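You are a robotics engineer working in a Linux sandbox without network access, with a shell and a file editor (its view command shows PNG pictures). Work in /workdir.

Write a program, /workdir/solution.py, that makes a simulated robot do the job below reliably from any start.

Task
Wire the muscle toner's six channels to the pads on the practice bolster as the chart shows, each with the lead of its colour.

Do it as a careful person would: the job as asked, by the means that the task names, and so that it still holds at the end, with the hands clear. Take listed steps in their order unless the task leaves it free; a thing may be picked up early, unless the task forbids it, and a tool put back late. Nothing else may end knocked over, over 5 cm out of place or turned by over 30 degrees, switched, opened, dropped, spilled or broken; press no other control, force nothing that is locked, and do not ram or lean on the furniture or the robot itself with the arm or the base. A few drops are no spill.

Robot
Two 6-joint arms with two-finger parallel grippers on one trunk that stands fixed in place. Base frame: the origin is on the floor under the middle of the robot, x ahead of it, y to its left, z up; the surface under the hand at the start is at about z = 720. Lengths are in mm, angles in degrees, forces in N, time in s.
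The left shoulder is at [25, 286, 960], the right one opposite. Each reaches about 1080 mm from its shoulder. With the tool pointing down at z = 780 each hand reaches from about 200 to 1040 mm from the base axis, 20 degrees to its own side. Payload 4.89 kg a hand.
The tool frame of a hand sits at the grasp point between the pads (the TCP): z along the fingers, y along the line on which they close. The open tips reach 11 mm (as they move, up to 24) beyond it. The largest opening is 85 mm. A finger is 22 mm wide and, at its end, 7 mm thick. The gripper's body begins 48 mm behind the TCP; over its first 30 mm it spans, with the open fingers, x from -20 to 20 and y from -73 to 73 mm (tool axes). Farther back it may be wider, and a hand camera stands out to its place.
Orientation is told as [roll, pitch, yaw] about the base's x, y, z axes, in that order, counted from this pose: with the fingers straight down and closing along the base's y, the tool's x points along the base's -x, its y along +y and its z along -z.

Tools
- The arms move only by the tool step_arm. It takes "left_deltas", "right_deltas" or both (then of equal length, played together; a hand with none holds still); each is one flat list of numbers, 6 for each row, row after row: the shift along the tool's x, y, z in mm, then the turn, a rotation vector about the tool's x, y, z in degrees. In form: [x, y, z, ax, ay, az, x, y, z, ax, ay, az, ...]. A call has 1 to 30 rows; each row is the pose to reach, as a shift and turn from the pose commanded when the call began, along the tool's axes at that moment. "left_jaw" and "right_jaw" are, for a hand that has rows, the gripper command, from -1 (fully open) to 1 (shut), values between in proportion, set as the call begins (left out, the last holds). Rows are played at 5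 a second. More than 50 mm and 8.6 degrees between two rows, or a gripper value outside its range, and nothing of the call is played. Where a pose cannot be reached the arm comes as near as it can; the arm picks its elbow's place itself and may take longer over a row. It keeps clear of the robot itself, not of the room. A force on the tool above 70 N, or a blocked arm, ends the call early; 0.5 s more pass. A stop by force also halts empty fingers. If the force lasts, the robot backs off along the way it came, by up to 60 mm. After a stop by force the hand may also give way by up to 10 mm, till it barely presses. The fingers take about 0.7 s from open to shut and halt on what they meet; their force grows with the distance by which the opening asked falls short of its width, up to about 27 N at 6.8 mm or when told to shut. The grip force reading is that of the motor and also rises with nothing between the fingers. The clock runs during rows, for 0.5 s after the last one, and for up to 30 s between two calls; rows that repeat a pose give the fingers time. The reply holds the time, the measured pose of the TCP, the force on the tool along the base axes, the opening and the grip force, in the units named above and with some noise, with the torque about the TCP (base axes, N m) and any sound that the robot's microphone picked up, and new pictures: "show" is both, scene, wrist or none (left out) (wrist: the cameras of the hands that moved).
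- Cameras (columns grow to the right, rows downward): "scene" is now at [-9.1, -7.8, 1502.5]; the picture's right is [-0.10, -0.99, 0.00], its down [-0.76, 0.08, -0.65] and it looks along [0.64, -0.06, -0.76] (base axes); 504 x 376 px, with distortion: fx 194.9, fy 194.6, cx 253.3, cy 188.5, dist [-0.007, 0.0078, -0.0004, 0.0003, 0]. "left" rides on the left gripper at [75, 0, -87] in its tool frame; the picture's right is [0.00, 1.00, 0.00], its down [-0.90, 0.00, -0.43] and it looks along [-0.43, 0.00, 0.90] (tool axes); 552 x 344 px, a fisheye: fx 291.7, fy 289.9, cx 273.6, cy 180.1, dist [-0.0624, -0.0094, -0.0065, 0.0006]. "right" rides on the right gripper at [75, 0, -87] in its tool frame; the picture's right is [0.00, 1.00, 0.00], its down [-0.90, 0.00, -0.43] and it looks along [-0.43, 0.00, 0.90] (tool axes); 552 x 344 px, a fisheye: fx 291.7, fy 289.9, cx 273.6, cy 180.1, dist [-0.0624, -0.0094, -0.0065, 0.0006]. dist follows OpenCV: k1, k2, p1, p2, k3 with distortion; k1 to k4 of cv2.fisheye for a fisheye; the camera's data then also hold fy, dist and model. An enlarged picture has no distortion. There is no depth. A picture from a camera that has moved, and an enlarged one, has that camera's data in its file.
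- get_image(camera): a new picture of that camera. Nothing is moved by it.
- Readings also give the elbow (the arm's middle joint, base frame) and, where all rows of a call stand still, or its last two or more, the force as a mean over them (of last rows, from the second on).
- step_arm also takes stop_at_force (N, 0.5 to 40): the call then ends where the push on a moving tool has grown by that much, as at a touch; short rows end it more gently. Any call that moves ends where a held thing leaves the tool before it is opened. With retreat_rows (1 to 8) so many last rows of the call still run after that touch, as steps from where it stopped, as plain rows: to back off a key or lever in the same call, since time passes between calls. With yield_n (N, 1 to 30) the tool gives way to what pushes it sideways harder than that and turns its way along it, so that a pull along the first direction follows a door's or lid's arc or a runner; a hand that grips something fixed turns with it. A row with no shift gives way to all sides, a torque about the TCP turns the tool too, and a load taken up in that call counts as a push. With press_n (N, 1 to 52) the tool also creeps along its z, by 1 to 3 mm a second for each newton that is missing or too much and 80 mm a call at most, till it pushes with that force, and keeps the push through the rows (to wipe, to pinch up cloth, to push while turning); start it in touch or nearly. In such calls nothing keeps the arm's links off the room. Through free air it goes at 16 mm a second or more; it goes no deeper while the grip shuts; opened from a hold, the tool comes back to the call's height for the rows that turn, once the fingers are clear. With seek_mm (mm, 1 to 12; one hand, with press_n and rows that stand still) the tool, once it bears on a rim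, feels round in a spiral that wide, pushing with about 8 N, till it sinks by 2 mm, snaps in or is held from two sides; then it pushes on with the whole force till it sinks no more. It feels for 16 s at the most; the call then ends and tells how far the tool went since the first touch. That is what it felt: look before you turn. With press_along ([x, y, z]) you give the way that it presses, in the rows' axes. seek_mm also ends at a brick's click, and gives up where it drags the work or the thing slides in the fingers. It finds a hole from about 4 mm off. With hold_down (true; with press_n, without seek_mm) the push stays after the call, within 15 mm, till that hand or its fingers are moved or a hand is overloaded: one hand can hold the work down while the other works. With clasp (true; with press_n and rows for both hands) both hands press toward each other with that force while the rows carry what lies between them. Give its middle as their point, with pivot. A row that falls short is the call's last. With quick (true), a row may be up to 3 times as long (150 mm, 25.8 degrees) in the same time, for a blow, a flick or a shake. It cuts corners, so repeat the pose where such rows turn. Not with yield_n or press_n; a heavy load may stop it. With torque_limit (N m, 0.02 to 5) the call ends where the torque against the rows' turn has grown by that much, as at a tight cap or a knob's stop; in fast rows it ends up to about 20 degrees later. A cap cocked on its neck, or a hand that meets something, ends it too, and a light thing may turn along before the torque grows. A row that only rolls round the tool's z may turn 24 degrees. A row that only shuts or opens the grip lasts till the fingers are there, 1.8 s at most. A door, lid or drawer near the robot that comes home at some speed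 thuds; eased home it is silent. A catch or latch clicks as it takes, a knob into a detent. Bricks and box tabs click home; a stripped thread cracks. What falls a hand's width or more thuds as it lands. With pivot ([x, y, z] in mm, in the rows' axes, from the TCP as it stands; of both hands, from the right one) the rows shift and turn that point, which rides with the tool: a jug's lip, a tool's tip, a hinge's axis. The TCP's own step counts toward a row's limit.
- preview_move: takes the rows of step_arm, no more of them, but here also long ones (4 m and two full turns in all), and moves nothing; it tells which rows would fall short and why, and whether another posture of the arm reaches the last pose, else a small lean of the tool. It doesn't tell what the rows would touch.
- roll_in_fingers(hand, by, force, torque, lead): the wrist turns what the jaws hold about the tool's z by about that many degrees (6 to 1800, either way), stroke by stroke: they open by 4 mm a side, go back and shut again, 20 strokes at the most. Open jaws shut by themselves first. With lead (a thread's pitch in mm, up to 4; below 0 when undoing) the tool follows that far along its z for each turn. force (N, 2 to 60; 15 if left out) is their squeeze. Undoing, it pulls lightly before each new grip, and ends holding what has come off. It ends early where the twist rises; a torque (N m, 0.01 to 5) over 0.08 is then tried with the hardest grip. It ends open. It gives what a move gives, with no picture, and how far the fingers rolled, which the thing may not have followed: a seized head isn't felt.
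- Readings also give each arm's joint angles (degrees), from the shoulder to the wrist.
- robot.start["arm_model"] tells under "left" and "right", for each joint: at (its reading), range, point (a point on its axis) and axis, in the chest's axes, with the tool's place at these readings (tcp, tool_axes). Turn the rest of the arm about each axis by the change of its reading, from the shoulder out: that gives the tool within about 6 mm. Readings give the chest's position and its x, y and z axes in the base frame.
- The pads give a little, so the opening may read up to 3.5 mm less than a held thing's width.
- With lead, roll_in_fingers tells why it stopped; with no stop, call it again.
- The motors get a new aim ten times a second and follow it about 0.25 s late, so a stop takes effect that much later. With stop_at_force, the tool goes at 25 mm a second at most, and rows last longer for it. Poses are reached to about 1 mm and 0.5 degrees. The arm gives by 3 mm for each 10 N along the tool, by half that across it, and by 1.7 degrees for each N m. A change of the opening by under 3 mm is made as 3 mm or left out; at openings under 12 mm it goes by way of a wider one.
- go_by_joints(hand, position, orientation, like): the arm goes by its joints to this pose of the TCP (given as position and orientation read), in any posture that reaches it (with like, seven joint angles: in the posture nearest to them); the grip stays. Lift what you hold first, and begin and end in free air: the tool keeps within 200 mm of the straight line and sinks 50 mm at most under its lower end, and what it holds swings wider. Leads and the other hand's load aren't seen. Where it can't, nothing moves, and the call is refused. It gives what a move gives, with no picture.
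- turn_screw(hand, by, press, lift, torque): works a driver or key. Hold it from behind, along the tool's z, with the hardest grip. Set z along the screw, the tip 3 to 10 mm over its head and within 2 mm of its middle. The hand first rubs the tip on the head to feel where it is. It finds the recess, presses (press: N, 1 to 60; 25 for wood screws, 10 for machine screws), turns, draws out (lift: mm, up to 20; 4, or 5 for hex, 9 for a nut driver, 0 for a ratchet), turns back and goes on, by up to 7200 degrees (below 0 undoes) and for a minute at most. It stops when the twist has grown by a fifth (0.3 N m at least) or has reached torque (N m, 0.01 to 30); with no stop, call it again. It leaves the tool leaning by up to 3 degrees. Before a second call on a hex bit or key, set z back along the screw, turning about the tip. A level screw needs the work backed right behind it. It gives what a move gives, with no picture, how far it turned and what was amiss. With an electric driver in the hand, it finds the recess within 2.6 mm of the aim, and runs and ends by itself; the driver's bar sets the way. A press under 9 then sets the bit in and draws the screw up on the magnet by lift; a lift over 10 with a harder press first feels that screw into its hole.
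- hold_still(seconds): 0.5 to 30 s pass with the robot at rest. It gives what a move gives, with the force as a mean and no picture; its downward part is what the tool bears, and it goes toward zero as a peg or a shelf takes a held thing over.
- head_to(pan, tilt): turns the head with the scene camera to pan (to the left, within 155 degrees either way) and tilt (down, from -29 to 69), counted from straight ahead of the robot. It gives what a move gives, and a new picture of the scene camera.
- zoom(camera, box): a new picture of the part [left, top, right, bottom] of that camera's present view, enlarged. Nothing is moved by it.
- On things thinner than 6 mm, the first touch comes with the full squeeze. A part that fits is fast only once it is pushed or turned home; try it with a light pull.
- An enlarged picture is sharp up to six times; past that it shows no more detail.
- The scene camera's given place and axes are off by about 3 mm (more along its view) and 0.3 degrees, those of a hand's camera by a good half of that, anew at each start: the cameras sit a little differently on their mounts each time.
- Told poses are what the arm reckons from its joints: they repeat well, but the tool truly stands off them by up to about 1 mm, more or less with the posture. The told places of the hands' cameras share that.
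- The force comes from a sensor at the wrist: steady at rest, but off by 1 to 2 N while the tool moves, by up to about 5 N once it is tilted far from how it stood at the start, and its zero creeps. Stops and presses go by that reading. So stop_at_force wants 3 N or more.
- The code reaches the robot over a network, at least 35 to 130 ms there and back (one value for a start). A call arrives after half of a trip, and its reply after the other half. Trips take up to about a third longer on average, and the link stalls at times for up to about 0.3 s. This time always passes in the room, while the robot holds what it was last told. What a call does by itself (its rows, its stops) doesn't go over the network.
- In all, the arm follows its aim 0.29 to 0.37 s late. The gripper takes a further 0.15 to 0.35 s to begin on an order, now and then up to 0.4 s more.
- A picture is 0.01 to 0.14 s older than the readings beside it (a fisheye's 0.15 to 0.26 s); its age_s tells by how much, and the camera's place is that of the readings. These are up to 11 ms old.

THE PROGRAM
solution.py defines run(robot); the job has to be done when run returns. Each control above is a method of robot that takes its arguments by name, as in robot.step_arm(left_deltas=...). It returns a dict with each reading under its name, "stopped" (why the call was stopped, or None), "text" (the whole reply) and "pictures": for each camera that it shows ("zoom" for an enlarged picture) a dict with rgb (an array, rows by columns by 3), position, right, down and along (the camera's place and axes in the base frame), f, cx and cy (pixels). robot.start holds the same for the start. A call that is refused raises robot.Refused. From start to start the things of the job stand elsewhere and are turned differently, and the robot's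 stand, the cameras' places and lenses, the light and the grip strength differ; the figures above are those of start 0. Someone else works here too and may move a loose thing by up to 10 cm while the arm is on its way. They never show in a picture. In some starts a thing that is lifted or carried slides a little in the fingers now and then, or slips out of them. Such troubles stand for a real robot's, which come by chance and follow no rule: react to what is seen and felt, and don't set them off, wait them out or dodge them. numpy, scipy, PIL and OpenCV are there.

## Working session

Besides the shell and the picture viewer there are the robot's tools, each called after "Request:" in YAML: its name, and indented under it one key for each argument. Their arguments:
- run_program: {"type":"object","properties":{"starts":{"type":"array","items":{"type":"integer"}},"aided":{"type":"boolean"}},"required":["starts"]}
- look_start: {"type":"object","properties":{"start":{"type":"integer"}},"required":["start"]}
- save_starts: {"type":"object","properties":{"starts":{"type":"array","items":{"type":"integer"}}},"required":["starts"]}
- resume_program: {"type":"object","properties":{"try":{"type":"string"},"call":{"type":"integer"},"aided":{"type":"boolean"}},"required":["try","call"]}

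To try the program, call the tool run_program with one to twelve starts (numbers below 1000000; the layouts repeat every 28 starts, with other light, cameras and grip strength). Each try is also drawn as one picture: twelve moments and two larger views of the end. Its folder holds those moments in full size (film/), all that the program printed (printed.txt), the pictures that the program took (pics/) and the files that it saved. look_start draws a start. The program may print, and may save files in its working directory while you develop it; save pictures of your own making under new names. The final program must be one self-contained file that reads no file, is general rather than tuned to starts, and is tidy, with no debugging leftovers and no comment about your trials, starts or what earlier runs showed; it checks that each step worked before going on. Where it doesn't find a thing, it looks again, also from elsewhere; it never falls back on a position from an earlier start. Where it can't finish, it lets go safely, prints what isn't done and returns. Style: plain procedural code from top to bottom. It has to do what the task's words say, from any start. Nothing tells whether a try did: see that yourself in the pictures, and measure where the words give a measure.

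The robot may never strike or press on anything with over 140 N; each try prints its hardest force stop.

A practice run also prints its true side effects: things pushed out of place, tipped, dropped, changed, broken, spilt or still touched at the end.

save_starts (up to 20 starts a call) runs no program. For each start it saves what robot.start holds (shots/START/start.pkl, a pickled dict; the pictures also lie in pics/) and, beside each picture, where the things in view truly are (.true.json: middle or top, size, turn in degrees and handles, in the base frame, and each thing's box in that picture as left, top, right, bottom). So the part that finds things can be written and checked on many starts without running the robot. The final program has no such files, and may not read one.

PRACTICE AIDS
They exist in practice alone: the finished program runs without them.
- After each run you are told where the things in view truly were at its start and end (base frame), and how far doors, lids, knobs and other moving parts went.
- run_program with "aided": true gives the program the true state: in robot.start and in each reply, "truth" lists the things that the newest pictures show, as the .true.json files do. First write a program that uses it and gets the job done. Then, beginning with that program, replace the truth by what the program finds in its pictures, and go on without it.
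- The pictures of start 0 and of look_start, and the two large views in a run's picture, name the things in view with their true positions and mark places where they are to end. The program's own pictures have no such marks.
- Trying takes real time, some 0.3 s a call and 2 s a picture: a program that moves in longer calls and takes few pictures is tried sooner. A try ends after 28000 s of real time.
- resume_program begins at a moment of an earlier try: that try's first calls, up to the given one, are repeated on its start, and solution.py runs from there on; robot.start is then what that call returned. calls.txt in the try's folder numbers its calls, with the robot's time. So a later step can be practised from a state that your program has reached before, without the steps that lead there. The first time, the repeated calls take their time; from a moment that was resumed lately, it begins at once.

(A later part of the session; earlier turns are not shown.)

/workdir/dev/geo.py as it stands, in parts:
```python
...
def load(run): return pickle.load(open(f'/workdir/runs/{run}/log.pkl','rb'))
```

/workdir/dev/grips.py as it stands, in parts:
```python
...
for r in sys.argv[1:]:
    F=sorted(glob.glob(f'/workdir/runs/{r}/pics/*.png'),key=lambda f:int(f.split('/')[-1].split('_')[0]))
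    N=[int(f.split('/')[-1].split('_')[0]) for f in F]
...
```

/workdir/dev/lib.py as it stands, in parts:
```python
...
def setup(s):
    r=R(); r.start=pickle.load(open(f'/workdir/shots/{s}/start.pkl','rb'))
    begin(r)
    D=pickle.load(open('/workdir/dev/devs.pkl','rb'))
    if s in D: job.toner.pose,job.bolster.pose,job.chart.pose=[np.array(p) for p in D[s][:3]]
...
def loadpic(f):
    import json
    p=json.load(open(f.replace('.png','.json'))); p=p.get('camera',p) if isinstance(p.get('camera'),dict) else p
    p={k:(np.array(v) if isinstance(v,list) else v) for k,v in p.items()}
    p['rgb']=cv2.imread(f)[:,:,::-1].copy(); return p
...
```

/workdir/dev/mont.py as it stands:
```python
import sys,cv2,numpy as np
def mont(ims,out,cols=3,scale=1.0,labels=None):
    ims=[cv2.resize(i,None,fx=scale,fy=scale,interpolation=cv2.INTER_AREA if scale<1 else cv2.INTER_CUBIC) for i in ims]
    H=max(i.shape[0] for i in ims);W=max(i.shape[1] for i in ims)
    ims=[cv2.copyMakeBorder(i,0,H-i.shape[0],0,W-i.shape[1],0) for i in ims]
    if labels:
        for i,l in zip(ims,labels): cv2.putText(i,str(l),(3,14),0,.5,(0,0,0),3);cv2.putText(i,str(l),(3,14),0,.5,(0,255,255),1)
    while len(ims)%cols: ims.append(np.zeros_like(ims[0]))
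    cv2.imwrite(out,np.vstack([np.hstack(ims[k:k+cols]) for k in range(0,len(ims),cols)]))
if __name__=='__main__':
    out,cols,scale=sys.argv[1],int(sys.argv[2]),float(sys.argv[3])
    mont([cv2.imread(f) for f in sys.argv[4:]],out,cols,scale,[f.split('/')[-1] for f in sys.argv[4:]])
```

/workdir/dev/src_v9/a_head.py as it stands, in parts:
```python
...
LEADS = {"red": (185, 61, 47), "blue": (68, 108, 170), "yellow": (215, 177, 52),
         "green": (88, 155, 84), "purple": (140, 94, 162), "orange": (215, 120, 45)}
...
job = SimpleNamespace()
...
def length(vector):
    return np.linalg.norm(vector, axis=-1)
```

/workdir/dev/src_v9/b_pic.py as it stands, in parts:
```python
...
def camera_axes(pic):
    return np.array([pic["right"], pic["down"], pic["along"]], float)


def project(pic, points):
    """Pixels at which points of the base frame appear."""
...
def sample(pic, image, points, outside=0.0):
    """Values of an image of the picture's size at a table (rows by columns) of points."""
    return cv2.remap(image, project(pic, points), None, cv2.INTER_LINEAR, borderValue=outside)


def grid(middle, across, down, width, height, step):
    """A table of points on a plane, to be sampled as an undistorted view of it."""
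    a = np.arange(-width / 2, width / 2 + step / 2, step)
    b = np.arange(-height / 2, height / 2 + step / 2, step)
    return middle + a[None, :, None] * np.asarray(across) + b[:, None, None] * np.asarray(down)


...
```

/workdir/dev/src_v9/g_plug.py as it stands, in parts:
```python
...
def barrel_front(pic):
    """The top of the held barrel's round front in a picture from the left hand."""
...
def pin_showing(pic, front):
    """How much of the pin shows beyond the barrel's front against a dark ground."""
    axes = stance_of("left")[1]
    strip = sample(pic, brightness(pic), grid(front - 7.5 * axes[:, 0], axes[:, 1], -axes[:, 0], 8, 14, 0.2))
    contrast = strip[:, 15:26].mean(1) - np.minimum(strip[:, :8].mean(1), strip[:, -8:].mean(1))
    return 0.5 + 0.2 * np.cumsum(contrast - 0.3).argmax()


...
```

View /workdir/v/b.png

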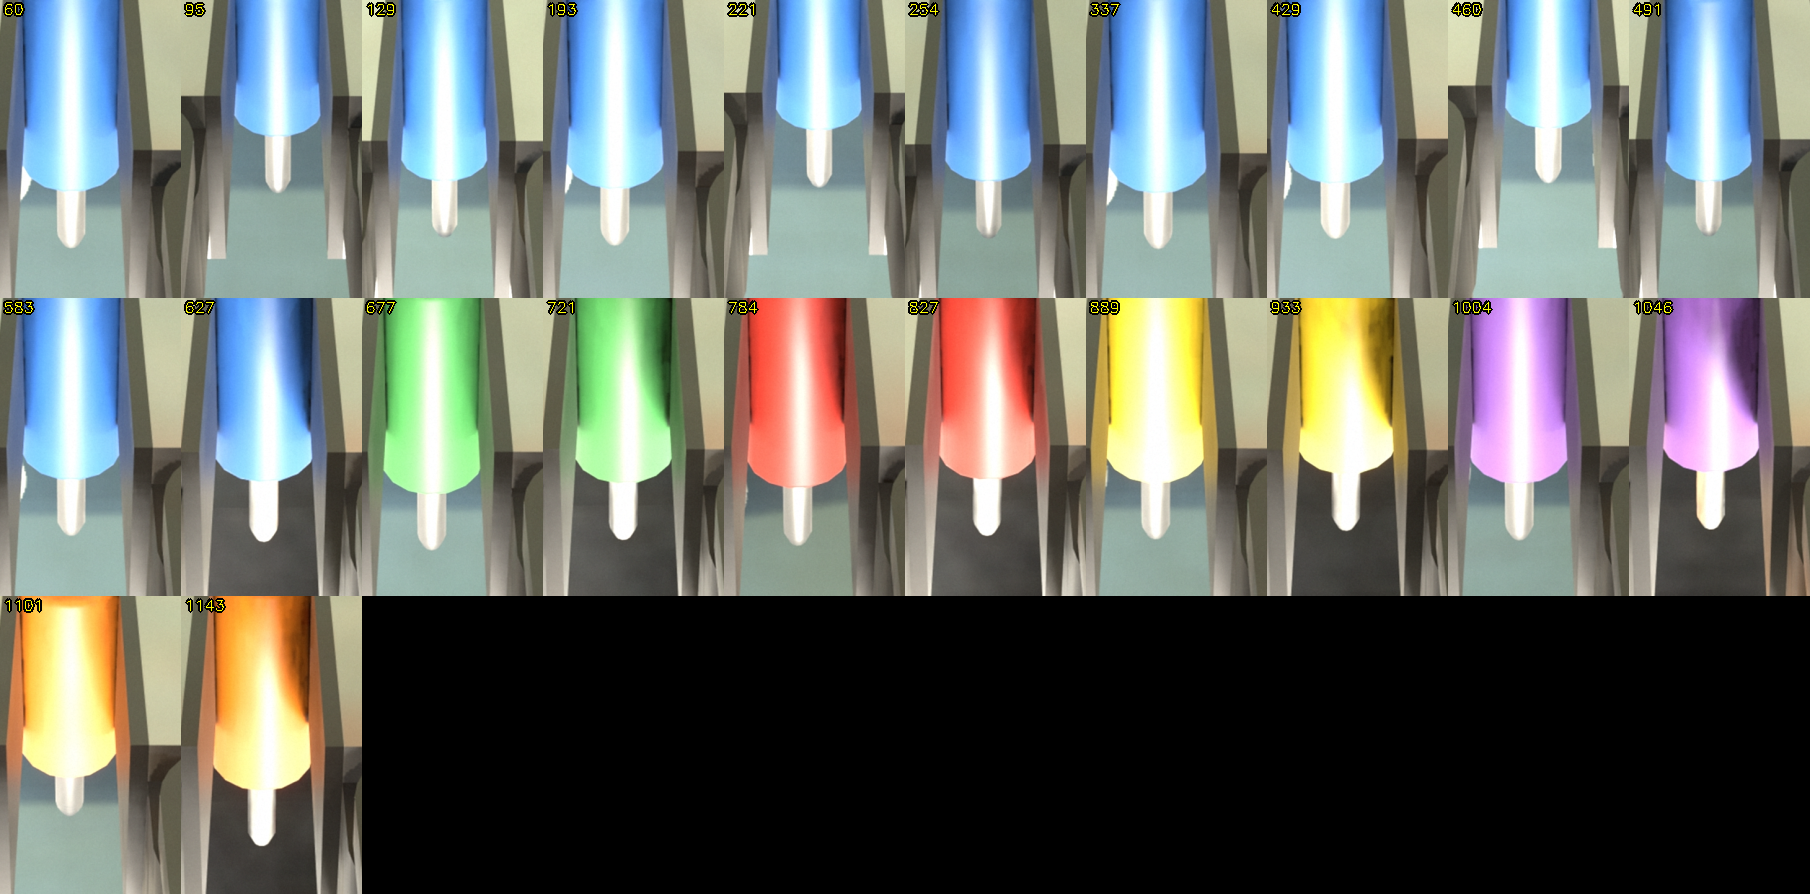

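View /workdir/v/a.png

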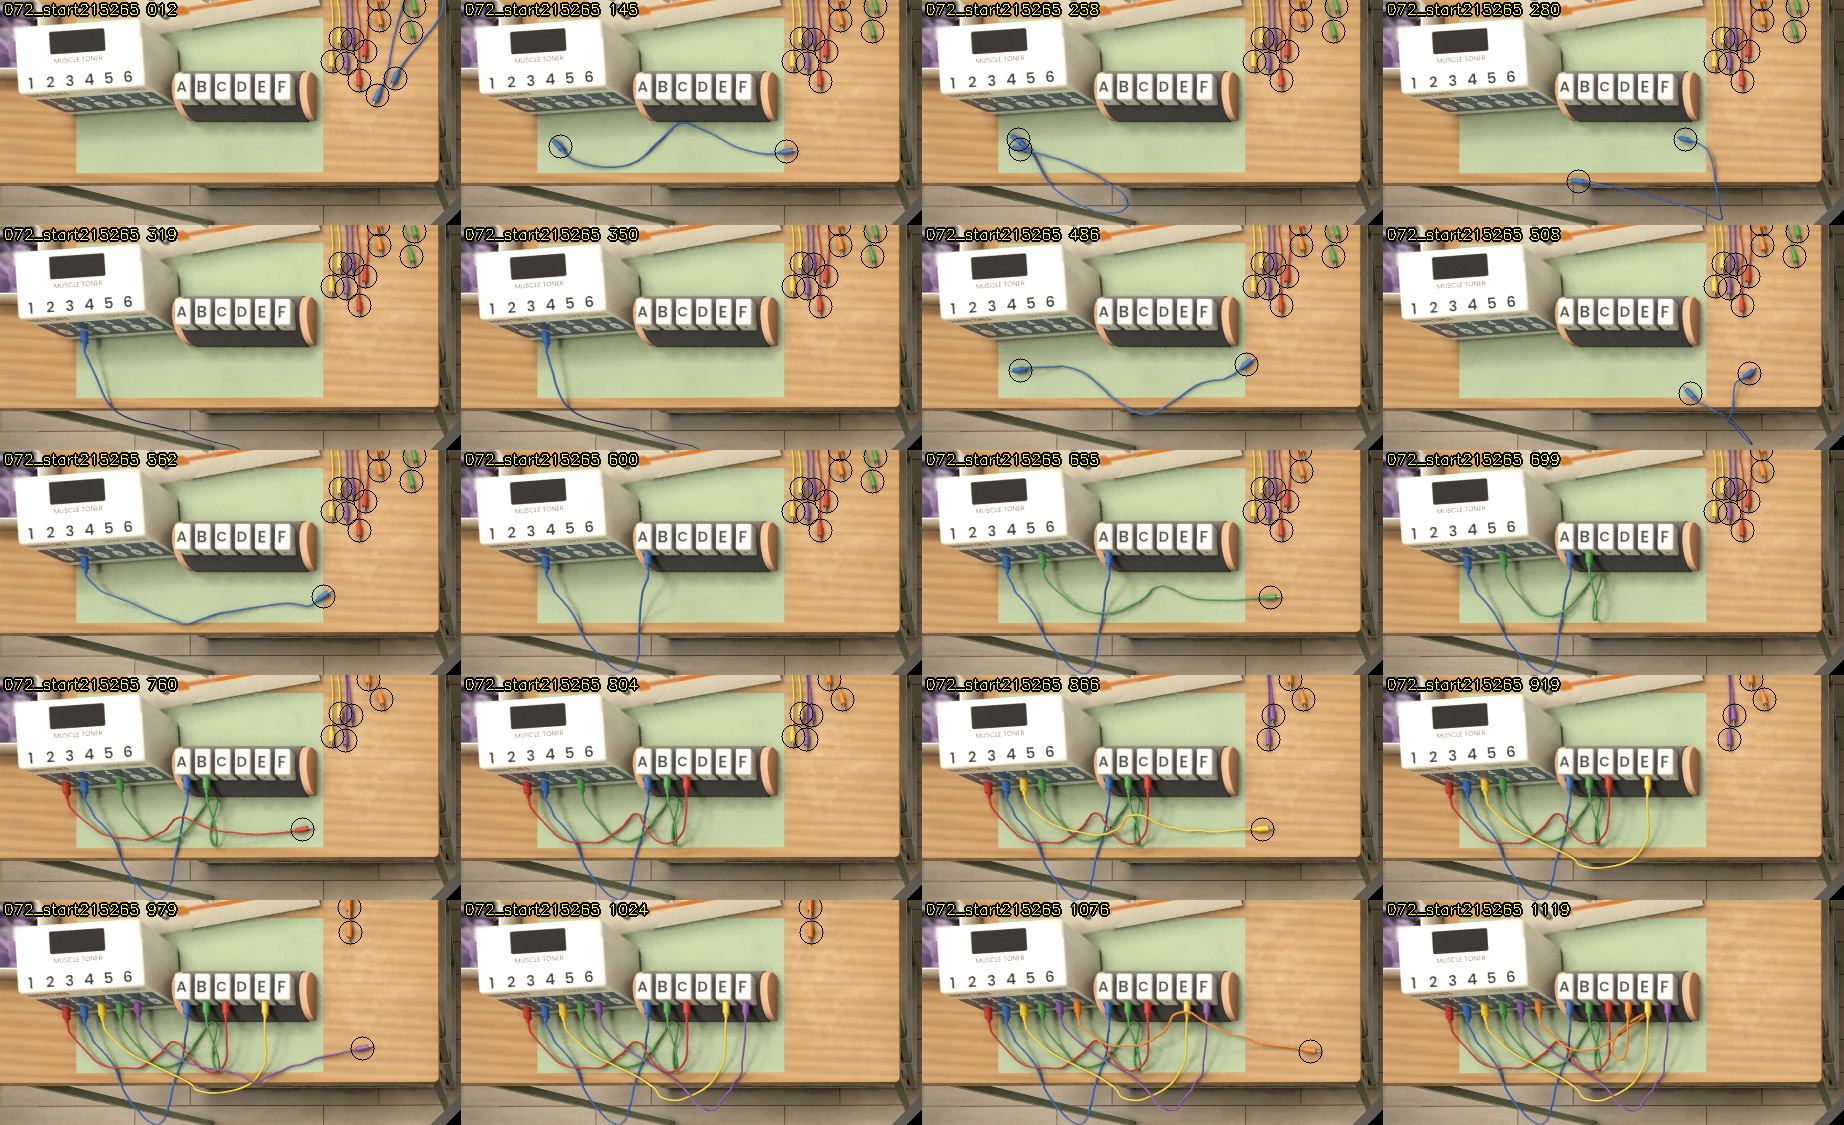

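```bash
cd /workdir; cat dev/lib.py; cat runs/072_start215265/pics/60_zoom.json runs/072_start215265/pics/060_zoom.json 2>/dev/null; cat runs/072_start215265/pics/*59_left.json | head -30; ls dev/*.py | tr '\n' ' '
```

```text
import glob,pickle,re,sys
src=''.join(open(f).read() for f in sorted(glob.glob('/workdir/dev/src/[a-z]_*.py'))).replace('open("log.txt", "w")','sys.stdout')
exec(src)
class R: pass
def setup(s):
    r=R(); r.start=pickle.load(open(f'/workdir/shots/{s}/start.pkl','rb'))
    begin(r)
    D=pickle.load(open('/workdir/dev/devs.pkl','rb'))
    if s in D: job.toner.pose,job.bolster.pose,job.chart.pose=[np.array(p) for p in D[s][:3]]
ST=[1,2,3,4,5,6,7,8,9,12,16,17]
def loadpic(f):
    import json
    p=json.load(open(f.replace('.png','.json'))); p=p.get('camera',p) if isinstance(p.get('camera'),dict) else p
    p={k:(np.array(v) if isinstance(v,list) else v) for k,v in p.items()}
    p['rgb']=cv2.imread(f)[:,:,::-1].copy(); return p
def loadview(f):
    pic,poses,job.wiring,job.seated,plugs=pickle.load(open(f,'rb'))
    pic['rgb']=cv2.imdecode(pic['rgb'],1)[:,:,::-1].copy()
    for d,p in zip((job.toner,job.bolster,job.chart,job.mat),poses): d.pose=p
    job.view=pic; job.plugs=[SimpleNamespace(**p) for p in plugs]; return pic
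def topview(pic,img=None,mid=(280,80),size=(1150,800),step=1.5):
    h=job.mat.pose[2]; G=grid(to_base(job.mat.pose,(*mid,2)),unit(h-90),-unit(h),*size,step)
    return sample(pic,pic['rgb'] if img is None else img,G)[:,:,::-1].copy()
def maskimg(M):
    o=np.zeros(M['red'].shape+(3,),np.uint8)
    for c in LEADS: o[M[c]>0]=LEADS[c]
    return o
sys.path.insert(0,'/workdir/dev')
from mont import mont
def picat(run,callno):
    """file of the picture taken by a call (calls.txt number)"""
    L=[l.split() for l in open(f'/workdir/runs/{run}/calls.txt')]
    P=[int(l[0]) for l in L if l[3] in('zoom','get_image','head_to')]
    F=[f for f in sorted(glob.glob(f'/workdir/runs/{run}/pics/*.png'),key=lambda f:int(f.split('/')[-1].split('_')[0])) if not f.split('/')[-1].startswith('000')]
    assert len(P)==len(F),(len(P),len(F))
    return F[P.index(callno)]
def loglines(run,key):
    return [(int(l.split()[0].split('#')[1]),l.split()[1:]) for l in open(f'/workdir/runs/{run}/log.txt') if len(l.split())>1 and l.split()[1]==key]
def statesat(run):
    S={}
    with open(f'/workdir/runs/{run}/state.pkl','rb') as h:
        while True:
            try: n,s=pickle.load(h); S[n]=s
            except EOFError: return S
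{"position": [850.3, 426.6, 898.2], "right": [0.6578, 0.7531, -0.0046], "down": [0.6789, -0.5904, 0.4364], "along": [0.326, -0.2902, -0.8998], "f": 1786.4, "cx": 249.3, "cy": -271.0, "age_s": 0.197}{"position": [850.3, 426.6, 898.2], "right": [0.6578, 0.7531, -0.0046], "down": [0.6789, -0.5904, 0.4364], "along": [0.326, -0.2902, -0.8998], "f": 291.7, "cx": 273.6, "cy": 180.1, "fy": 289.9, "dist": [-0.0624, -0.0094, -0.0065, 0.0006], "model": "fisheye", "age_s": 0.19}{"position": [851.5, 429.8, 886.0], "right": [0.6538, 0.7566, -0.0023], "down": [0.6816, -0.5876, 0.4361], "along": [0.3286, -0.2868, -0.8999], "f": 291.7, "cx": 273.6, "cy": 180.1, "fy": 289.9, "dist": [-0.0624, -0.0094, -0.0065, 0.0006], "model": "fisheye", "age_s": 0.187}dev/col.py dev/e1.py dev/e10.py dev/e11.py dev/e12.py dev/e13.py dev/e14.py dev/e15.py dev/e16.py dev/e17.py dev/e18.py dev/e19.py dev/e2.py dev/e20.py dev/e21.py dev/e22.py dev/e23.py dev/e24.py dev/e25.py dev/e26.py dev/e3.py dev/e4.py dev/e5.py dev/e6.py dev/e7.py dev/e8.py dev/e9.py dev/e_task_v1b.py dev/ends.py dev/exp_base.py dev/final_v1.py dev/final_v2.py dev/geo.py dev/grips.py dev/heaps.py dev/hv.py dev/kin.py dev/lib.py dev/lib0.py dev/mont.py dev/pushes.py dev/replay.py dev/stats.py dev/sub.py dev/t_c24.py dev/t_cal.py dev/t_cg2.py dev/t_chart.py dev/t_chart2.py dev/t_chartgap.py dev/t_col.py dev/t_dev.py dev/t_drag.py dev/t_drag2.py dev/t_drag3.py dev/t_edge.py dev/t_face.py dev/t_far.py dev/t_fit.py dev/t_fit2.py dev/t_front.py dev/t_hold.py dev/t_hold2.py dev/t_hook.py dev/t_land.py dev/t_lay.py dev/t_mat.py dev/t_n.py dev/t_nb.py dev/t_or.py dev/t_or2.py dev/t_order.py dev/t_pin.py dev/t_pin2.py dev/t_pin3.py dev/t_plug.py dev/t_push.py dev/t_reach.py dev/t_sw.py dev/t_tilt.py dev/t_top.py dev/t_v.py dev/tv.py dev/x.py dev/x1.py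 dev/z.py 
```

```bash
cd /workdir; cat dev/t_front.py; sed -n 105,170p dev/src/g_plug.py; cat start0/pics/000_left.json
```

```text
exec(open('/workdir/dev/lib.py').read())
setup(1)
def tool_of(p):
    C=np.array([[0,1,0],[-0.90,0,-0.43],[-0.43,0,0.90]]); C/=length(C)[:,None]
    A=camera_axes(p).T@C
    return p['position']-A@[75,0,-87],A
notes=[]
note=lambda *a: notes.append(a)
rows=pickle.load(open('dev/tilt_rows.pkl','rb'))
out=[]
def one(f1,f2,grip):
    global stance_of
    p=loadpic(f1); z=loadpic(f2); t,A=tool_of(p); stance_of=lambda h:(t,A); job.held['left']=grip
    try: f=barrel_front(z); pin=pin_showing(z,f)
    except Trouble: pin=-1
    n=notes[-1]; return '%.1f,%.1f,%.2f,p%.1f'%(n[1],n[2],n[4],pin)
print(one('runs/032_start10/pics/349_left.png','runs/032_start10/pics/350_zoom.png',SimpleNamespace(colour='yellow',offset=np.array([-5,0,19.5]))))
SS={}
for r in rows:
    if r['run'] not in SS: SS[r['run']]=statesat(r['run'])
    out.append(one(r['f1'],r['f2'],SS[r['run']][r['call']]['held']['left']).rsplit(',',1)[0])
print(' '.join(out))
def slot_view(ahead):
    """An enlarged picture of what lies that far ahead of the held plug's middle, seen between the fingers."""
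    middle = plug_place("left") - ahead * stance_of("left")[1][:, 0]
    return enlarged("left", picture("left"), box_round(middle, 26))


def barrel_front(pic):
    """The top of the held barrel's round front in a picture from the left hand."""
    grip, axes = job.held["left"], stance_of("left")[1]
    points = grid(plug_place("left") - axes @ (BARREL - 4, 0, RADIUS), axes[:, 1], -axes[:, 0], 25, 40, 0.2)
    hue = LEADS[grip.colour] - np.mean(LEADS[grip.colour])
    rgb = sample(pic, pic["rgb"], points)
    vivid = np.sqrt(np.clip(rgb @ hue / (hue @ hue), 0.8 * (rgb.max(2) > 240), 0.8))
    ahead, aside = np.mgrid[-50:16, -40:41] * 0.2
    off = np.hypot(aside, np.maximum(ahead + 5.7, 0))
    inside, rim = (off > 3) & (off < 5.7), (off > 5.9) & (off < 7.5) & (ahead > -5.7)
    scores = cv2.matchTemplate(np.float32(vivid), np.float32(inside / inside.sum() - rim / rim.sum()), cv2.TM_CCORR)
    _, score, _, (column, row) = cv2.minMaxLoc(scores)
    note("front", (row + 50) * 0.2 - 24, (column + 40) * 0.2 - 12.5, "score", score)  #D
    if score < 0.18:
        raise Trouble(f"the {grip.colour} plug is not seen in the fingers")
    return points[row + 50, column + 40]


def pin_showing(pic, front):
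    """How much of the pin shows beyond the barrel's front against a dark ground."""
    axes = stance_of("left")[1]
    strip = sample(pic, brightness(pic), grid(front - 7.5 * axes[:, 0], axes[:, 1], -axes[:, 0], 8, 14, 0.2))
    contrast = strip[:, 15:26].mean(1) - np.minimum(strip[:, :8].mean(1), strip[:, -8:].mean(1))
    return 0.5 + 0.2 * np.cumsum(contrast - 0.3).argmax()


def measure_grip(device):
    """See how the plug sits in the fingers: the further its pin hangs down, the less of it shows beyond the barrel."""
    grip, axes = job.held["left"], before(device, 0)[1]
    hole = hole_of(device, grip.colour)
    dark = hole + ((0, -21.5 * np.sign(hole[1]), 4) if device is job.toner else (-10, 0, -30))
    carry("left", (to_base(device.pose, dark) - axes @ (grip.offset + (-50, 0, 31)), axes), step=15, rest=2)
    pic = slot_view(18)
    front = barrel_front(pic)
    pin = pin_showing(pic, front)
    tilt = (8.6 - pin) / 0.35 if pin > 1 else 32.0
    grip.tilt = max(tilt, -12) if abs(tilt) > 4 else 0.0
    sin, cos = np.sin(np.radians(grip.tilt)), np.cos(np.radians(grip.tilt))
    raised = max(0, 15 * sin - 5 * cos, -24 * sin)
    position, axes = stance_of("left")
    grip.offset = (front - position) @ axes + (BARREL * cos + RADIUS * sin + raised, 0, RADIUS * cos - BARREL * sin - raised)
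    note("GRIP", "pin", pin, "tilt", grip.tilt, "offset", grip.offset)  #D


def find_hole(pic, device, hole):
    """Where the dark hole lies that is expected at a point of a device's front."""
    points = grid(hole, unit(device.pose[2] - 90), UP, 22, 22, 0.2)
    face = cv2.GaussianBlur(sample(pic, brightness(pic), points), (0, 0), 3)
    spokes = [(int(round(18 * np.sin(t))), int(round(18 * np.cos(t)))) for t in np.radians(np.arange(0, 360, 45))]
    core = cv2.GaussianBlur(face, (0, 0), 4)
    contrast = np.sort([np.roll(face, spoke, (0, 1)) for spoke in spokes], 0)[1] - core
    contrast = contrast[18:-18, 18:-18]
    row, column = np.unravel_index(contrast.argmax(), contrast.shape)
    note("hole", (column + 18) * 0.2 - 11, (row + 18) * 0.2 - 11, "contrast", contrast.max())  #D
    if contrast.max() < 0.15:
        return hole
    return on_plane(pic, project(pic, points[row + 18, column + 18]), hole, UP)


def steer(place):
{"position": [461.6, 156.6, 1107.4], "right": [-0.0003, 1.0, 0.0006], "down": [0.9036, 0.0, 0.4285], "along": [0.4285, 0.0007, -0.9036], "f": 291.7, "cx": 273.6, "cy": 180.1, "fy": 289.9, "dist": [-0.0624, -0.0094, -0.0065, 0.0006], "model": "fisheye", "age_s": 0.207}
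```

```bash
cd /workdir; cat > dev/glib.py <<'E'
exec(open('/workdir/dev/lib.py').read())
setup(1)
import json
note=lambda *a: notes.append(a)
notes=[]
def tool_of(p):
    C=np.array([[0,1,0],[-0.9036,0,-0.4285],[-0.4285,0,0.9036]]); C/=length(C)[:,None]
    A=camera_axes(p).T@C
    return p['position']-A@[75,0,-87],A
def grips_of(r):
    F=sorted(glob.glob(f'/workdir/runs/{r}/pics/*.png'),key=lambda f:int(f.split('/')[-1].split('_')[0]))
    return [f for i,f in enumerate(F) if f.endswith('zoom.png') and F[i-1].endswith('left.png') and F[i-2].endswith('left.png')]
def load_grip(f,deep=19.5):
    global stance_of
    z=loadpic(f); t,A=tool_of(z); stance_of=lambda h:(t,A)
    rgb=z['rgb'][60:200,225:325].reshape(-1,3).astype(float); v=(rgb-rgb.mean(1,keepdims=True)).mean(0); v/=length(v)
    col=max(LEADS,key=lambda c:v@(LEADS[c]-np.mean(LEADS[c]))/length(LEADS[c]-np.mean(LEADS[c])))
    job.held['left']=SimpleNamespace(colour=col,offset=np.array([-5,0,deep]))
    return z,t,A
def tag(f): return f.split('/')[3].replace('_start','/')[-9:]+':'+f.split('/')[-1].split('_')[0]
E
cat > dev/t_g1.py <<'E'
exec(open('/workdir/dev/glib.py').read())
ims=[];lab=[]
for r in sys.argv[1:]:
  for f in grips_of(r):
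    z,t,A=load_grip(f)
    try: fr=barrel_front(z); pin=pin_showing(z,fr)
    except Trouble: print('none'); continue
    im=z['rgb'][:,:,::-1].copy(); q=project(z,fr).astype(int); cv2.drawMarker(im,tuple(int(a) for a in q),(0,0,255),0,30,2)
    ims.append(im[:480,130:-130]); lab.append('%s p%.1f s%.2f'%(f.split('/')[-1].split('_')[0],pin,notes[-1][-1]))
    print(tag(f),job.held['left'].colour,((fr-t)@A).round(1),round(pin,1))
mont(ims,'/workdir/v/b.png',10,0.62,lab)
E
python dev/t_g1.py 072_start215265
```

```text
72/215265:060 blue [-22.   -2.1  13.5] 0.5
72/215265:095 blue [-20.8  -0.3  13.5] 9.3
72/215265:129 blue [-22.6  -2.1  13.5] 0.5
72/215265:193 blue [-21.   -2.1  13.5] 0.5
72/215265:221 blue [-20.4  -0.3  13.5] 9.5
72/215265:254 blue [-20.4  -0.3  13.5] 7.5
72/215265:337 blue [-19.8  -0.3  13.5] 7.5
72/215265:429 blue [-22.4  -2.1  13.5] 0.5
72/215265:460 blue [-23.8  -2.1  13.5] 0.5
72/215265:491 blue [-21.2  -0.3  13.5] 7.1
72/215265:583 blue [-18.6  -0.3  13.5] 7.3
72/215265:627 blue [-18.4  -0.3  13.5] 8.9
72/215265:677 green [-20.2  -0.3  13.5] 7.7
72/215265:721 green [-19.   -0.3  13.5] 8.5
72/215265:784 red [-20.   -0.3  13.5] 8.1
72/215265:827 red [-19.2  -0.3  13.5] 8.3
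72/215265:889 yellow [-19.   -0.3  13.5] 7.7
72/215265:933 yellow [-17.6  -0.3  13.5] 8.3
72/215265:1004 purple [-19.4  -0.3  13.5] 8.1
72/215265:1046 purple [-17.8  -0.5  13.5] 8.5
72/215265:1101 yellow [-18.6  -0.3  13.5] 4.9
72/215265:1143 yellow [-20.6  -0.3  13.5] 8.5
```

View /workdir/v/b.png

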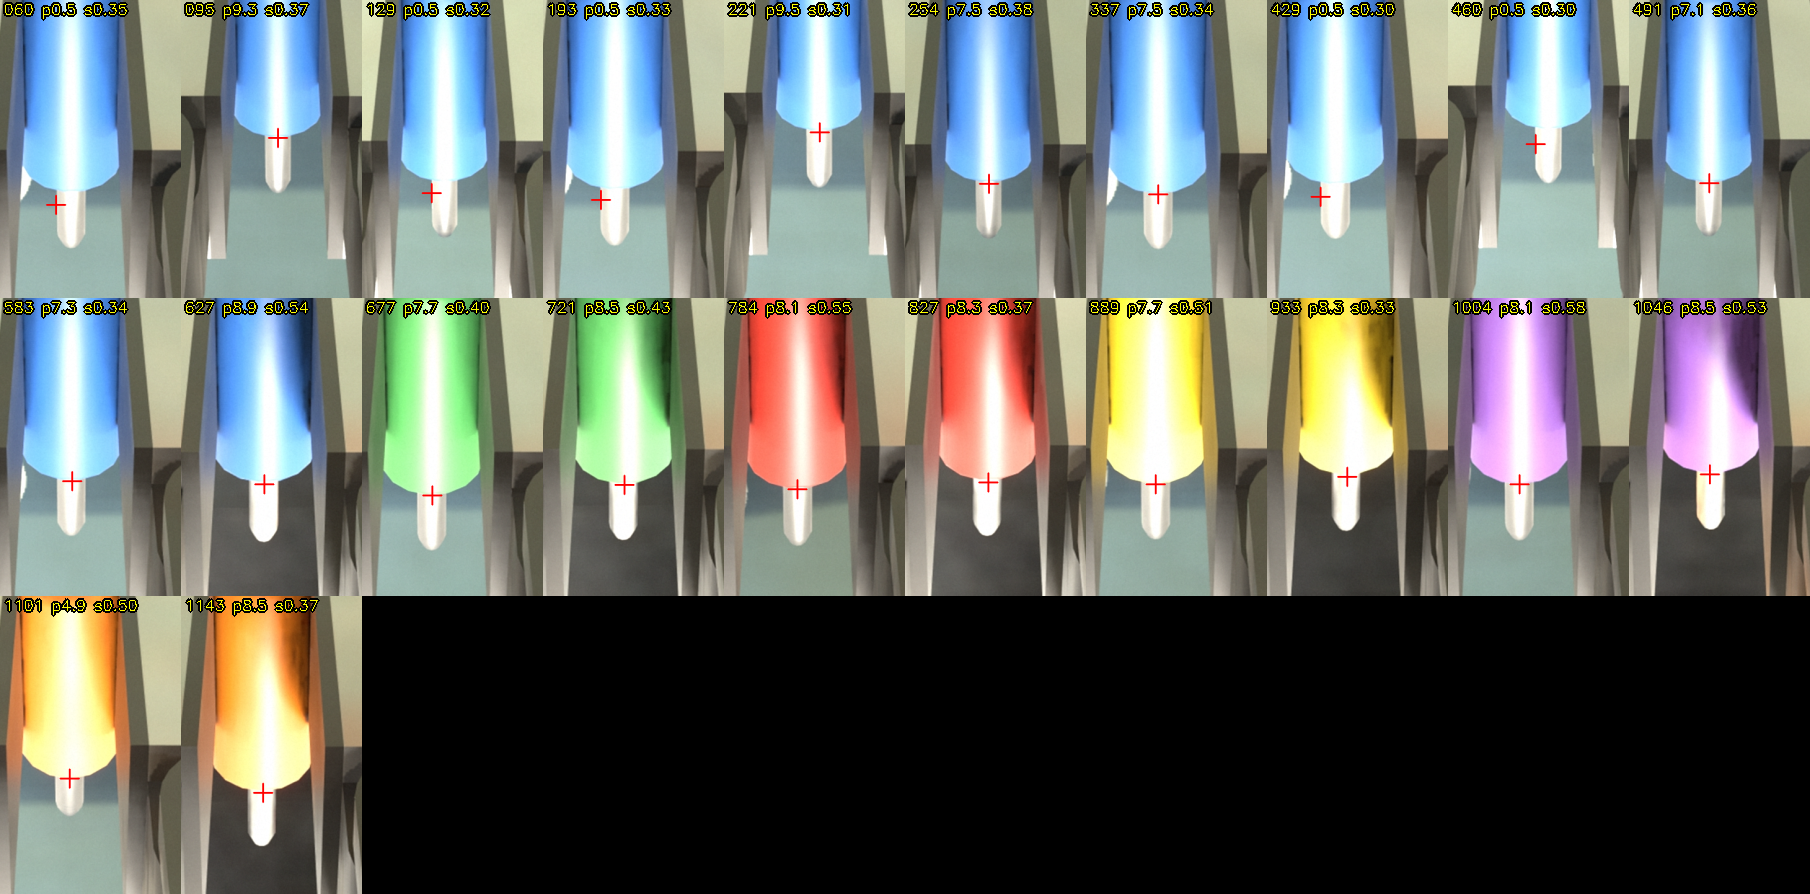

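```bash
cd /workdir; cat > dev/t_g2.py <<'E'
exec(open('/workdir/dev/glib.py').read())
import os
rows=[]
for d in sorted(glob.glob('/workdir/runs/0[3-7]*')):
    r=d.split('/')[-1]
    if int(r[:3])<31 or not os.path.exists(d+'/pics'): continue
    for f in grips_of(r):
        z,t,A=load_grip(f)
        if z['rgb'].shape[0]!=z['rgb'].shape[1]: continue
        G=grid(t+A@np.array([-10,0,13.5]),A[:,1],-A[:,0],25,50,0.2)
        try: fr=barrel_front(z); pin=pin_showing(z,fr); q=(fr-t)@A
        except Trouble: q=np.zeros(3); pin=-1
        rows.append(dict(f=f,col=job.held['left'].colour,q=q,pin=pin,score=notes[-1][-1],img=sample(z,z['rgb'],G)))
pickle.dump(rows,open('dev/grip_rows.pkl','wb'))
print(len(rows))
sel=[r for r in rows if r['pin']<3.5 or r['pin']>10.5]
ims=[];lab=[]
for r in sel:
    im=r['img'][:,:,::-1].copy(); cv2.drawMarker(im,(int((r['q'][1]+12.5)*5),int((-r['q'][0]-10+25)*5)),(255,255,0),0,12,1)
    cv2.putText(im,'p%.1f'%r['pin'],(3,240),0,.5,(0,255,255),1)
    ims.append(im); lab.append(tag(r['f']))
mont(ims,'/workdir/v/b.png',14,1,lab); print(len(sel))
E
time python dev/t_g2.py
```

```text
681
45
real	0m16.869s
user	0m13.919s
sys	0m0.300s
```

View /workdir/v/b.png

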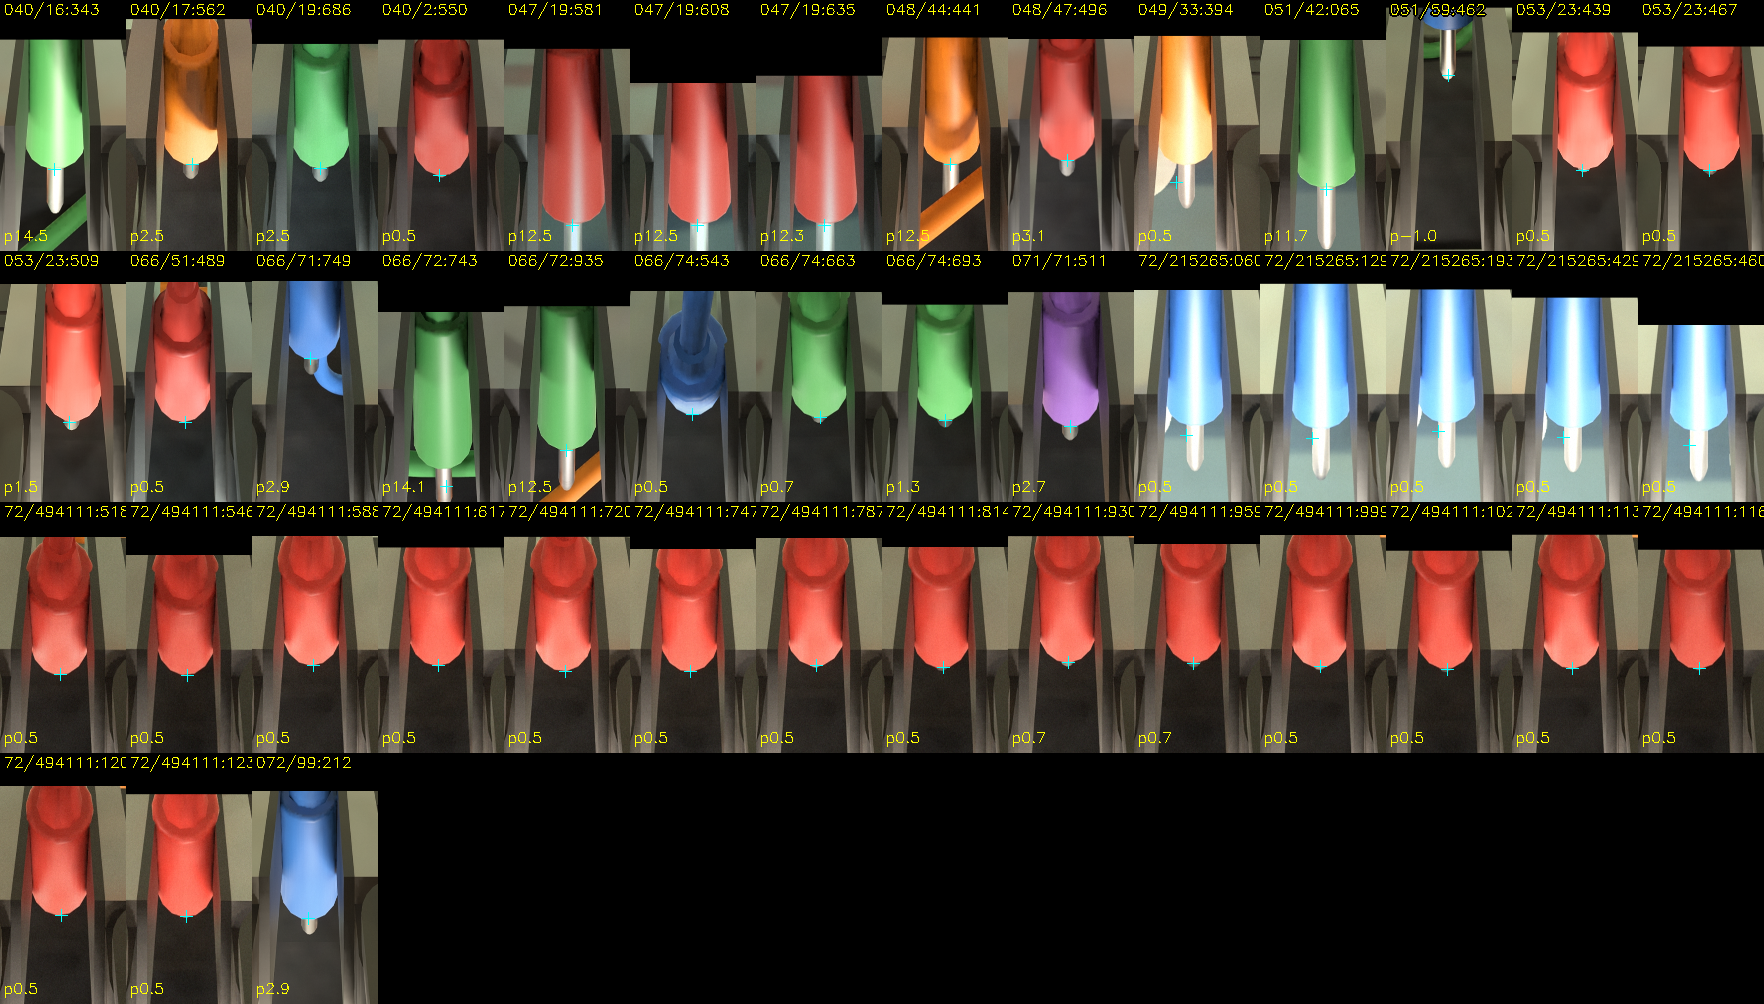

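```bash
cd /workdir; cat > dev/t_g3.py <<'E'
exec(open('/workdir/dev/glib.py').read())
rows=pickle.load(open('dev/grip_rows.pkl','rb'))
ahead, aside = np.mgrid[-50:16, -40:41] * 0.2
off = np.hypot(aside, np.maximum(ahead + 5.7, 0))
def front(r,floor,gap,lo=3):
    hue = LEADS[r['col']] - np.mean(LEADS[r['col']]); rgb=r['img'][25:-25]
    vivid = np.sqrt(np.clip(rgb @ hue / (hue @ hue)-floor, 0.8 * (rgb.max(2) > 240), 0.8))
    inside, rim = (off > lo) & (off < 5.7), (off > 5.9) & (off < 7.5) & (ahead > -5.7) & (abs(aside)>=gap)
    S = cv2.matchTemplate(np.float32(vivid), np.float32(inside / inside.sum() - rim / rim.sum()), cv2.TM_CCORR)
    _, s, _, (c, w) = cv2.minMaxLoc(S)
    yy,xx=np.mgrid[:S.shape[0],:S.shape[1]]
    return -10-((w+50)*0.2-20),(c+40)*0.2-12.5,s,S[np.hypot(yy-w,xx-c)>8].max()/s
run=np.array([r['f'].split('/')[3] for r in rows])
base=None
for v in [(0,0),(0,2.3),(0.1,0),(0.1,2.3),(0.2,0),(0.2,2.3),(0.3,2.3),(0.2,2.3,4),(0.1,2.3,4)]:
    Q=np.array([front(r,*v) for r in rows]); base=Q if base is None else base
    lat=np.array([Q[i,1]-np.median(Q[run==run[i],1]) for i in range(len(Q))])
    d=np.hypot(*(Q-base)[:,:2].T)
    print(v,'lat>1.2:',(abs(lat)>1.2).sum(),'moved>1:',(d>1).sum(),'dx %.2f'%np.mean((Q-base)[d<1,0]),'score pct',np.sort(Q[:,2])[[0,1,2,3,5,10,50]].round(2),'rival',np.sort(Q[:,3])[::-1][[0,1,2,3,5,10,50]].round(2))
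    print('    ',[tag(rows[i]['f']) for i in np.flatnonzero(d>1)])
E
time python dev/t_g3.py
```

```text
(0, 0) lat>1.2: 9 moved>1: 0 dx 0.00 score pct [0.12 0.17 0.17 0.17 0.3  0.33 0.41] rival [1.   0.99 0.99 0.99 0.98 0.95 0.88]
     []
(0, 2.3) lat>1.2: 15 moved>1: 12 dx -0.02 score pct [0.11 0.21 0.22 0.23 0.29 0.36 0.41] rival [1.   1.   0.99 0.97 0.97 0.97 0.91]
     ['040/19:043', '047/19:581', '047/19:635', '049/33:394', '051/59:462', '72/215265:095', '72/215265:221', '72/215265:254', '72/215265:337', '72/215265:491', '72/215265:583', '72/215265:933']
(0.1, 0) lat>1.2: 4 moved>1: 6 dx 0.04 score pct [0.16 0.18 0.18 0.18 0.37 0.4  0.55] rival [0.99 0.96 0.96 0.96 0.93 0.91 0.86]
     ['051/59:462', '72/215265:060', '72/215265:129', '72/215265:193', '72/215265:429', '72/215265:460']
(0.1, 2.3) lat>1.2: 11 moved>1: 7 dx 0.02 score pct [0.15 0.21 0.24 0.24 0.4  0.42 0.55] rival [1.   0.99 0.99 0.99 0.98 0.95 0.89]
     ['047/19:581', '047/19:635', '049/33:394', '051/59:462', '72/215265:221', '72/215265:337', '72/215265:583']
(0.2, 0) lat>1.2: 3 moved>1: 7 dx 0.11 score pct [0.14 0.17 0.17 0.18 0.36 0.47 0.6 ] rival [0.97 0.94 0.93 0.92 0.89 0.88 0.84]
     ['049/33:394', '051/59:462', '72/215265:060', '72/215265:129', '72/215265:193', '72/215265:429', '72/215265:460']
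(0.2, 2.3) lat>1.2: 4 moved>1: 9 dx 0.09 score pct [0.14 0.22 0.23 0.25 0.36 0.47 0.6 ] rival [0.97 0.97 0.97 0.96 0.95 0.92 0.86]
     ['047/19:581', '047/19:635', '049/33:394', '051/59:462', '72/215265:060', '72/215265:129', '72/215265:193', '72/215265:429', '72/215265:460']
(0.3, 2.3) lat>1.2: 3 moved>1: 10 dx 0.14 score pct [0.13 0.23 0.23 0.25 0.36 0.44 0.62] rival [0.99 0.97 0.97 0.97 0.94 0.89 0.85]
     ['047/19:581', '047/19:608', '047/19:635', '049/33:394', '051/59:462', '72/215265:060', '72/215265:129', '72/215265:193', '72/215265:429', '72/215265:460']
(0.2, 2.3, 4) lat>1.2: 3 moved>1: 9 dx 0.13 score pct [0.16 0.18 0.19 0.2  0.37 0.47 0.57] rival [0.99 0.98 0.98 0.97 0.89 0.82 0.74]
     ['047/19:581', '047/19:635', '049/33:394', '051/59:462', '72/215265:060', '72/215265:129', '72/215265:193', '72/215265:429', '72/215265:460']
(0.1, 2.3, 4) lat>1.2: 5 moved>1: 9 dx 0.07 score pct [0.18 0.19 0.2  0.2  0.39 0.4  0.54] rival [0.95 0.94 0.94 0.94 0.93 0.89 0.77]
     ['047/19:581', '047/19:635', '049/33:394', '051/59:462', '72/215265:060', '72/215265:129', '72/215265:193', '72/215265:429', '72/215265:460']
real	0m6.027s
user	0m6.117s
sys	0m0.088s
```

```bash
cd /workdir; sed -i 's/^for v in .*/for v in [(0,0),(0.2,0),(0.2,0,4),(0.25,0,4),(0.3,0,3.5)]:/' dev/t_g3.py; cat >> dev/t_g3.py <<'E'
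    print('    lat',[tag(rows[i]['f']) for i in np.flatnonzero(abs(lat)>1.2)],'low',[tag(rows[i]['f']) for i in np.argsort(Q[:,2])[:7]])
Q=np.array([front(r,0.2,0,4) for r in rows])
def pin(r,q,kind):
    im=r['img'].astype(np.float32); B=np.log((im.mean(2) if kind=='mean' else im.min(2))+10)
    B=np.pad(B,((0,100),(0,0)))
    y=int(round((-q[0]-10+25+0.5)*5)); x=int(round((q[1]+12.5)*5)); strip=B[y:y+71,x-20:x+21]
    contrast = strip[:, 15:26].mean(1) - np.minimum(strip[:, :8].mean(1), strip[:, -8:].mean(1))
    return 0.5 + 0.2 * np.cumsum(contrast - 0.3).argmax()
P=np.array([[pin(r,q,k) for k in('mean','min')] for r,q in zip(rows,Q)])
print(np.median([r['pin'] for r in rows]),np.percentile(P,[10,25,50,75,90,97],axis=0).T)
sel=np.flatnonzero(abs(P[:,0]-P[:,1])>0.7)
ims=[];lab=[]
for i in sel:
    r=rows[i]; im=r['img'][:,:,::-1].copy()
    for p,c in zip((0,*P[i]),((255,255,0),(0,0,255),(0,255,0))): cv2.drawMarker(im,(int((Q[i,1]+12.5)*5),int((-Q[i,0]-10+25+p)*5)),c,0,12,1)
    cv2.putText(im,'%.1f %.1f'%tuple(P[i]),(3,34),0,.5,(0,255,255),1)
    ims.append(im); lab.append(tag(r['f']))
mont(ims,'/workdir/v/b.png',14,1,lab); print(len(sel))
E
python dev/t_g3.py
```

```text
(0, 0) lat>1.2: 9 moved>1: 0 dx 0.00 score pct [0.12 0.17 0.17 0.17 0.3  0.33 0.41] rival [1.   0.99 0.99 0.99 0.98 0.95 0.88]
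     []
    lat ['040/16:372', '047/19:486', '049/33:394', '051/59:462', '72/215265:060', '72/215265:129', '72/215265:193', '72/215265:429', '72/215265:460'] low ['051/59:462', '047/19:581', '047/19:608', '047/19:635', '066/72:743', '72/215265:460', '72/215265:429']
(0.2, 0) lat>1.2: 3 moved>1: 7 dx 0.11 score pct [0.14 0.17 0.17 0.18 0.36 0.47 0.6 ] rival [0.97 0.94 0.93 0.92 0.89 0.88 0.84]
     ['049/33:394', '051/59:462', '72/215265:060', '72/215265:129', '72/215265:193', '72/215265:429', '72/215265:460']
    lat ['040/16:372', '047/19:486', '051/59:462'] low ['051/59:462', '047/19:608', '047/19:581', '047/19:635', '066/72:743', '040/14:545', '040/14:199']
(0.2, 0, 4) lat>1.2: 2 moved>1: 10 dx 0.14 score pct [0.15 0.16 0.16 0.17 0.37 0.46 0.58] rival [1.   1.   0.99 0.99 0.89 0.78 0.73]
     ['047/19:581', '047/19:608', '047/19:635', '049/33:394', '051/59:462', '72/215265:060', '72/215265:129', '72/215265:193', '72/215265:429', '72/215265:460']
    lat ['040/16:372', '051/59:462'] low ['047/19:608', '047/19:581', '047/19:635', '051/59:462', '066/72:743', '040/14:545', '040/14:199']
(0.25, 0, 4) lat>1.2: 1 moved>1: 11 dx 0.16 score pct [0.17 0.17 0.18 0.18 0.35 0.48 0.59] rival [0.99 0.99 0.97 0.95 0.86 0.78 0.72]
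     ['040/16:372', '047/19:581', '047/19:608', '047/19:635', '049/33:394', '051/59:462', '72/215265:060', '72/215265:129', '72/215265:193', '72/215265:429', '72/215265:460']
    lat ['051/59:462'] low ['047/19:608', '051/59:462', '047/19:635', '047/19:581', '066/72:743', '040/14:545', '040/14:199']
(0.3, 0, 3.5) lat>1.2: 1 moved>1: 11 dx 0.17 score pct [0.14 0.19 0.2  0.21 0.33 0.46 0.61] rival [1.   0.99 0.97 0.95 0.87 0.83 0.79]
     ['040/16:372', '047/19:581', '047/19:608', '047/19:635', '049/33:394', '051/59:462', '72/215265:060', '72/215265:129', '72/215265:193', '72/215265:429', '72/215265:460']
    lat ['051/59:462'] low ['051/59:462', '047/19:608', '047/19:635', '047/19:581', '066/72:743', '040/14:545', '040/14:199']
8.3 [[7.3  8.1  8.5  8.7  8.9  9.62]
 [7.3  8.1  8.5  8.7  8.9  9.62]]
4
```

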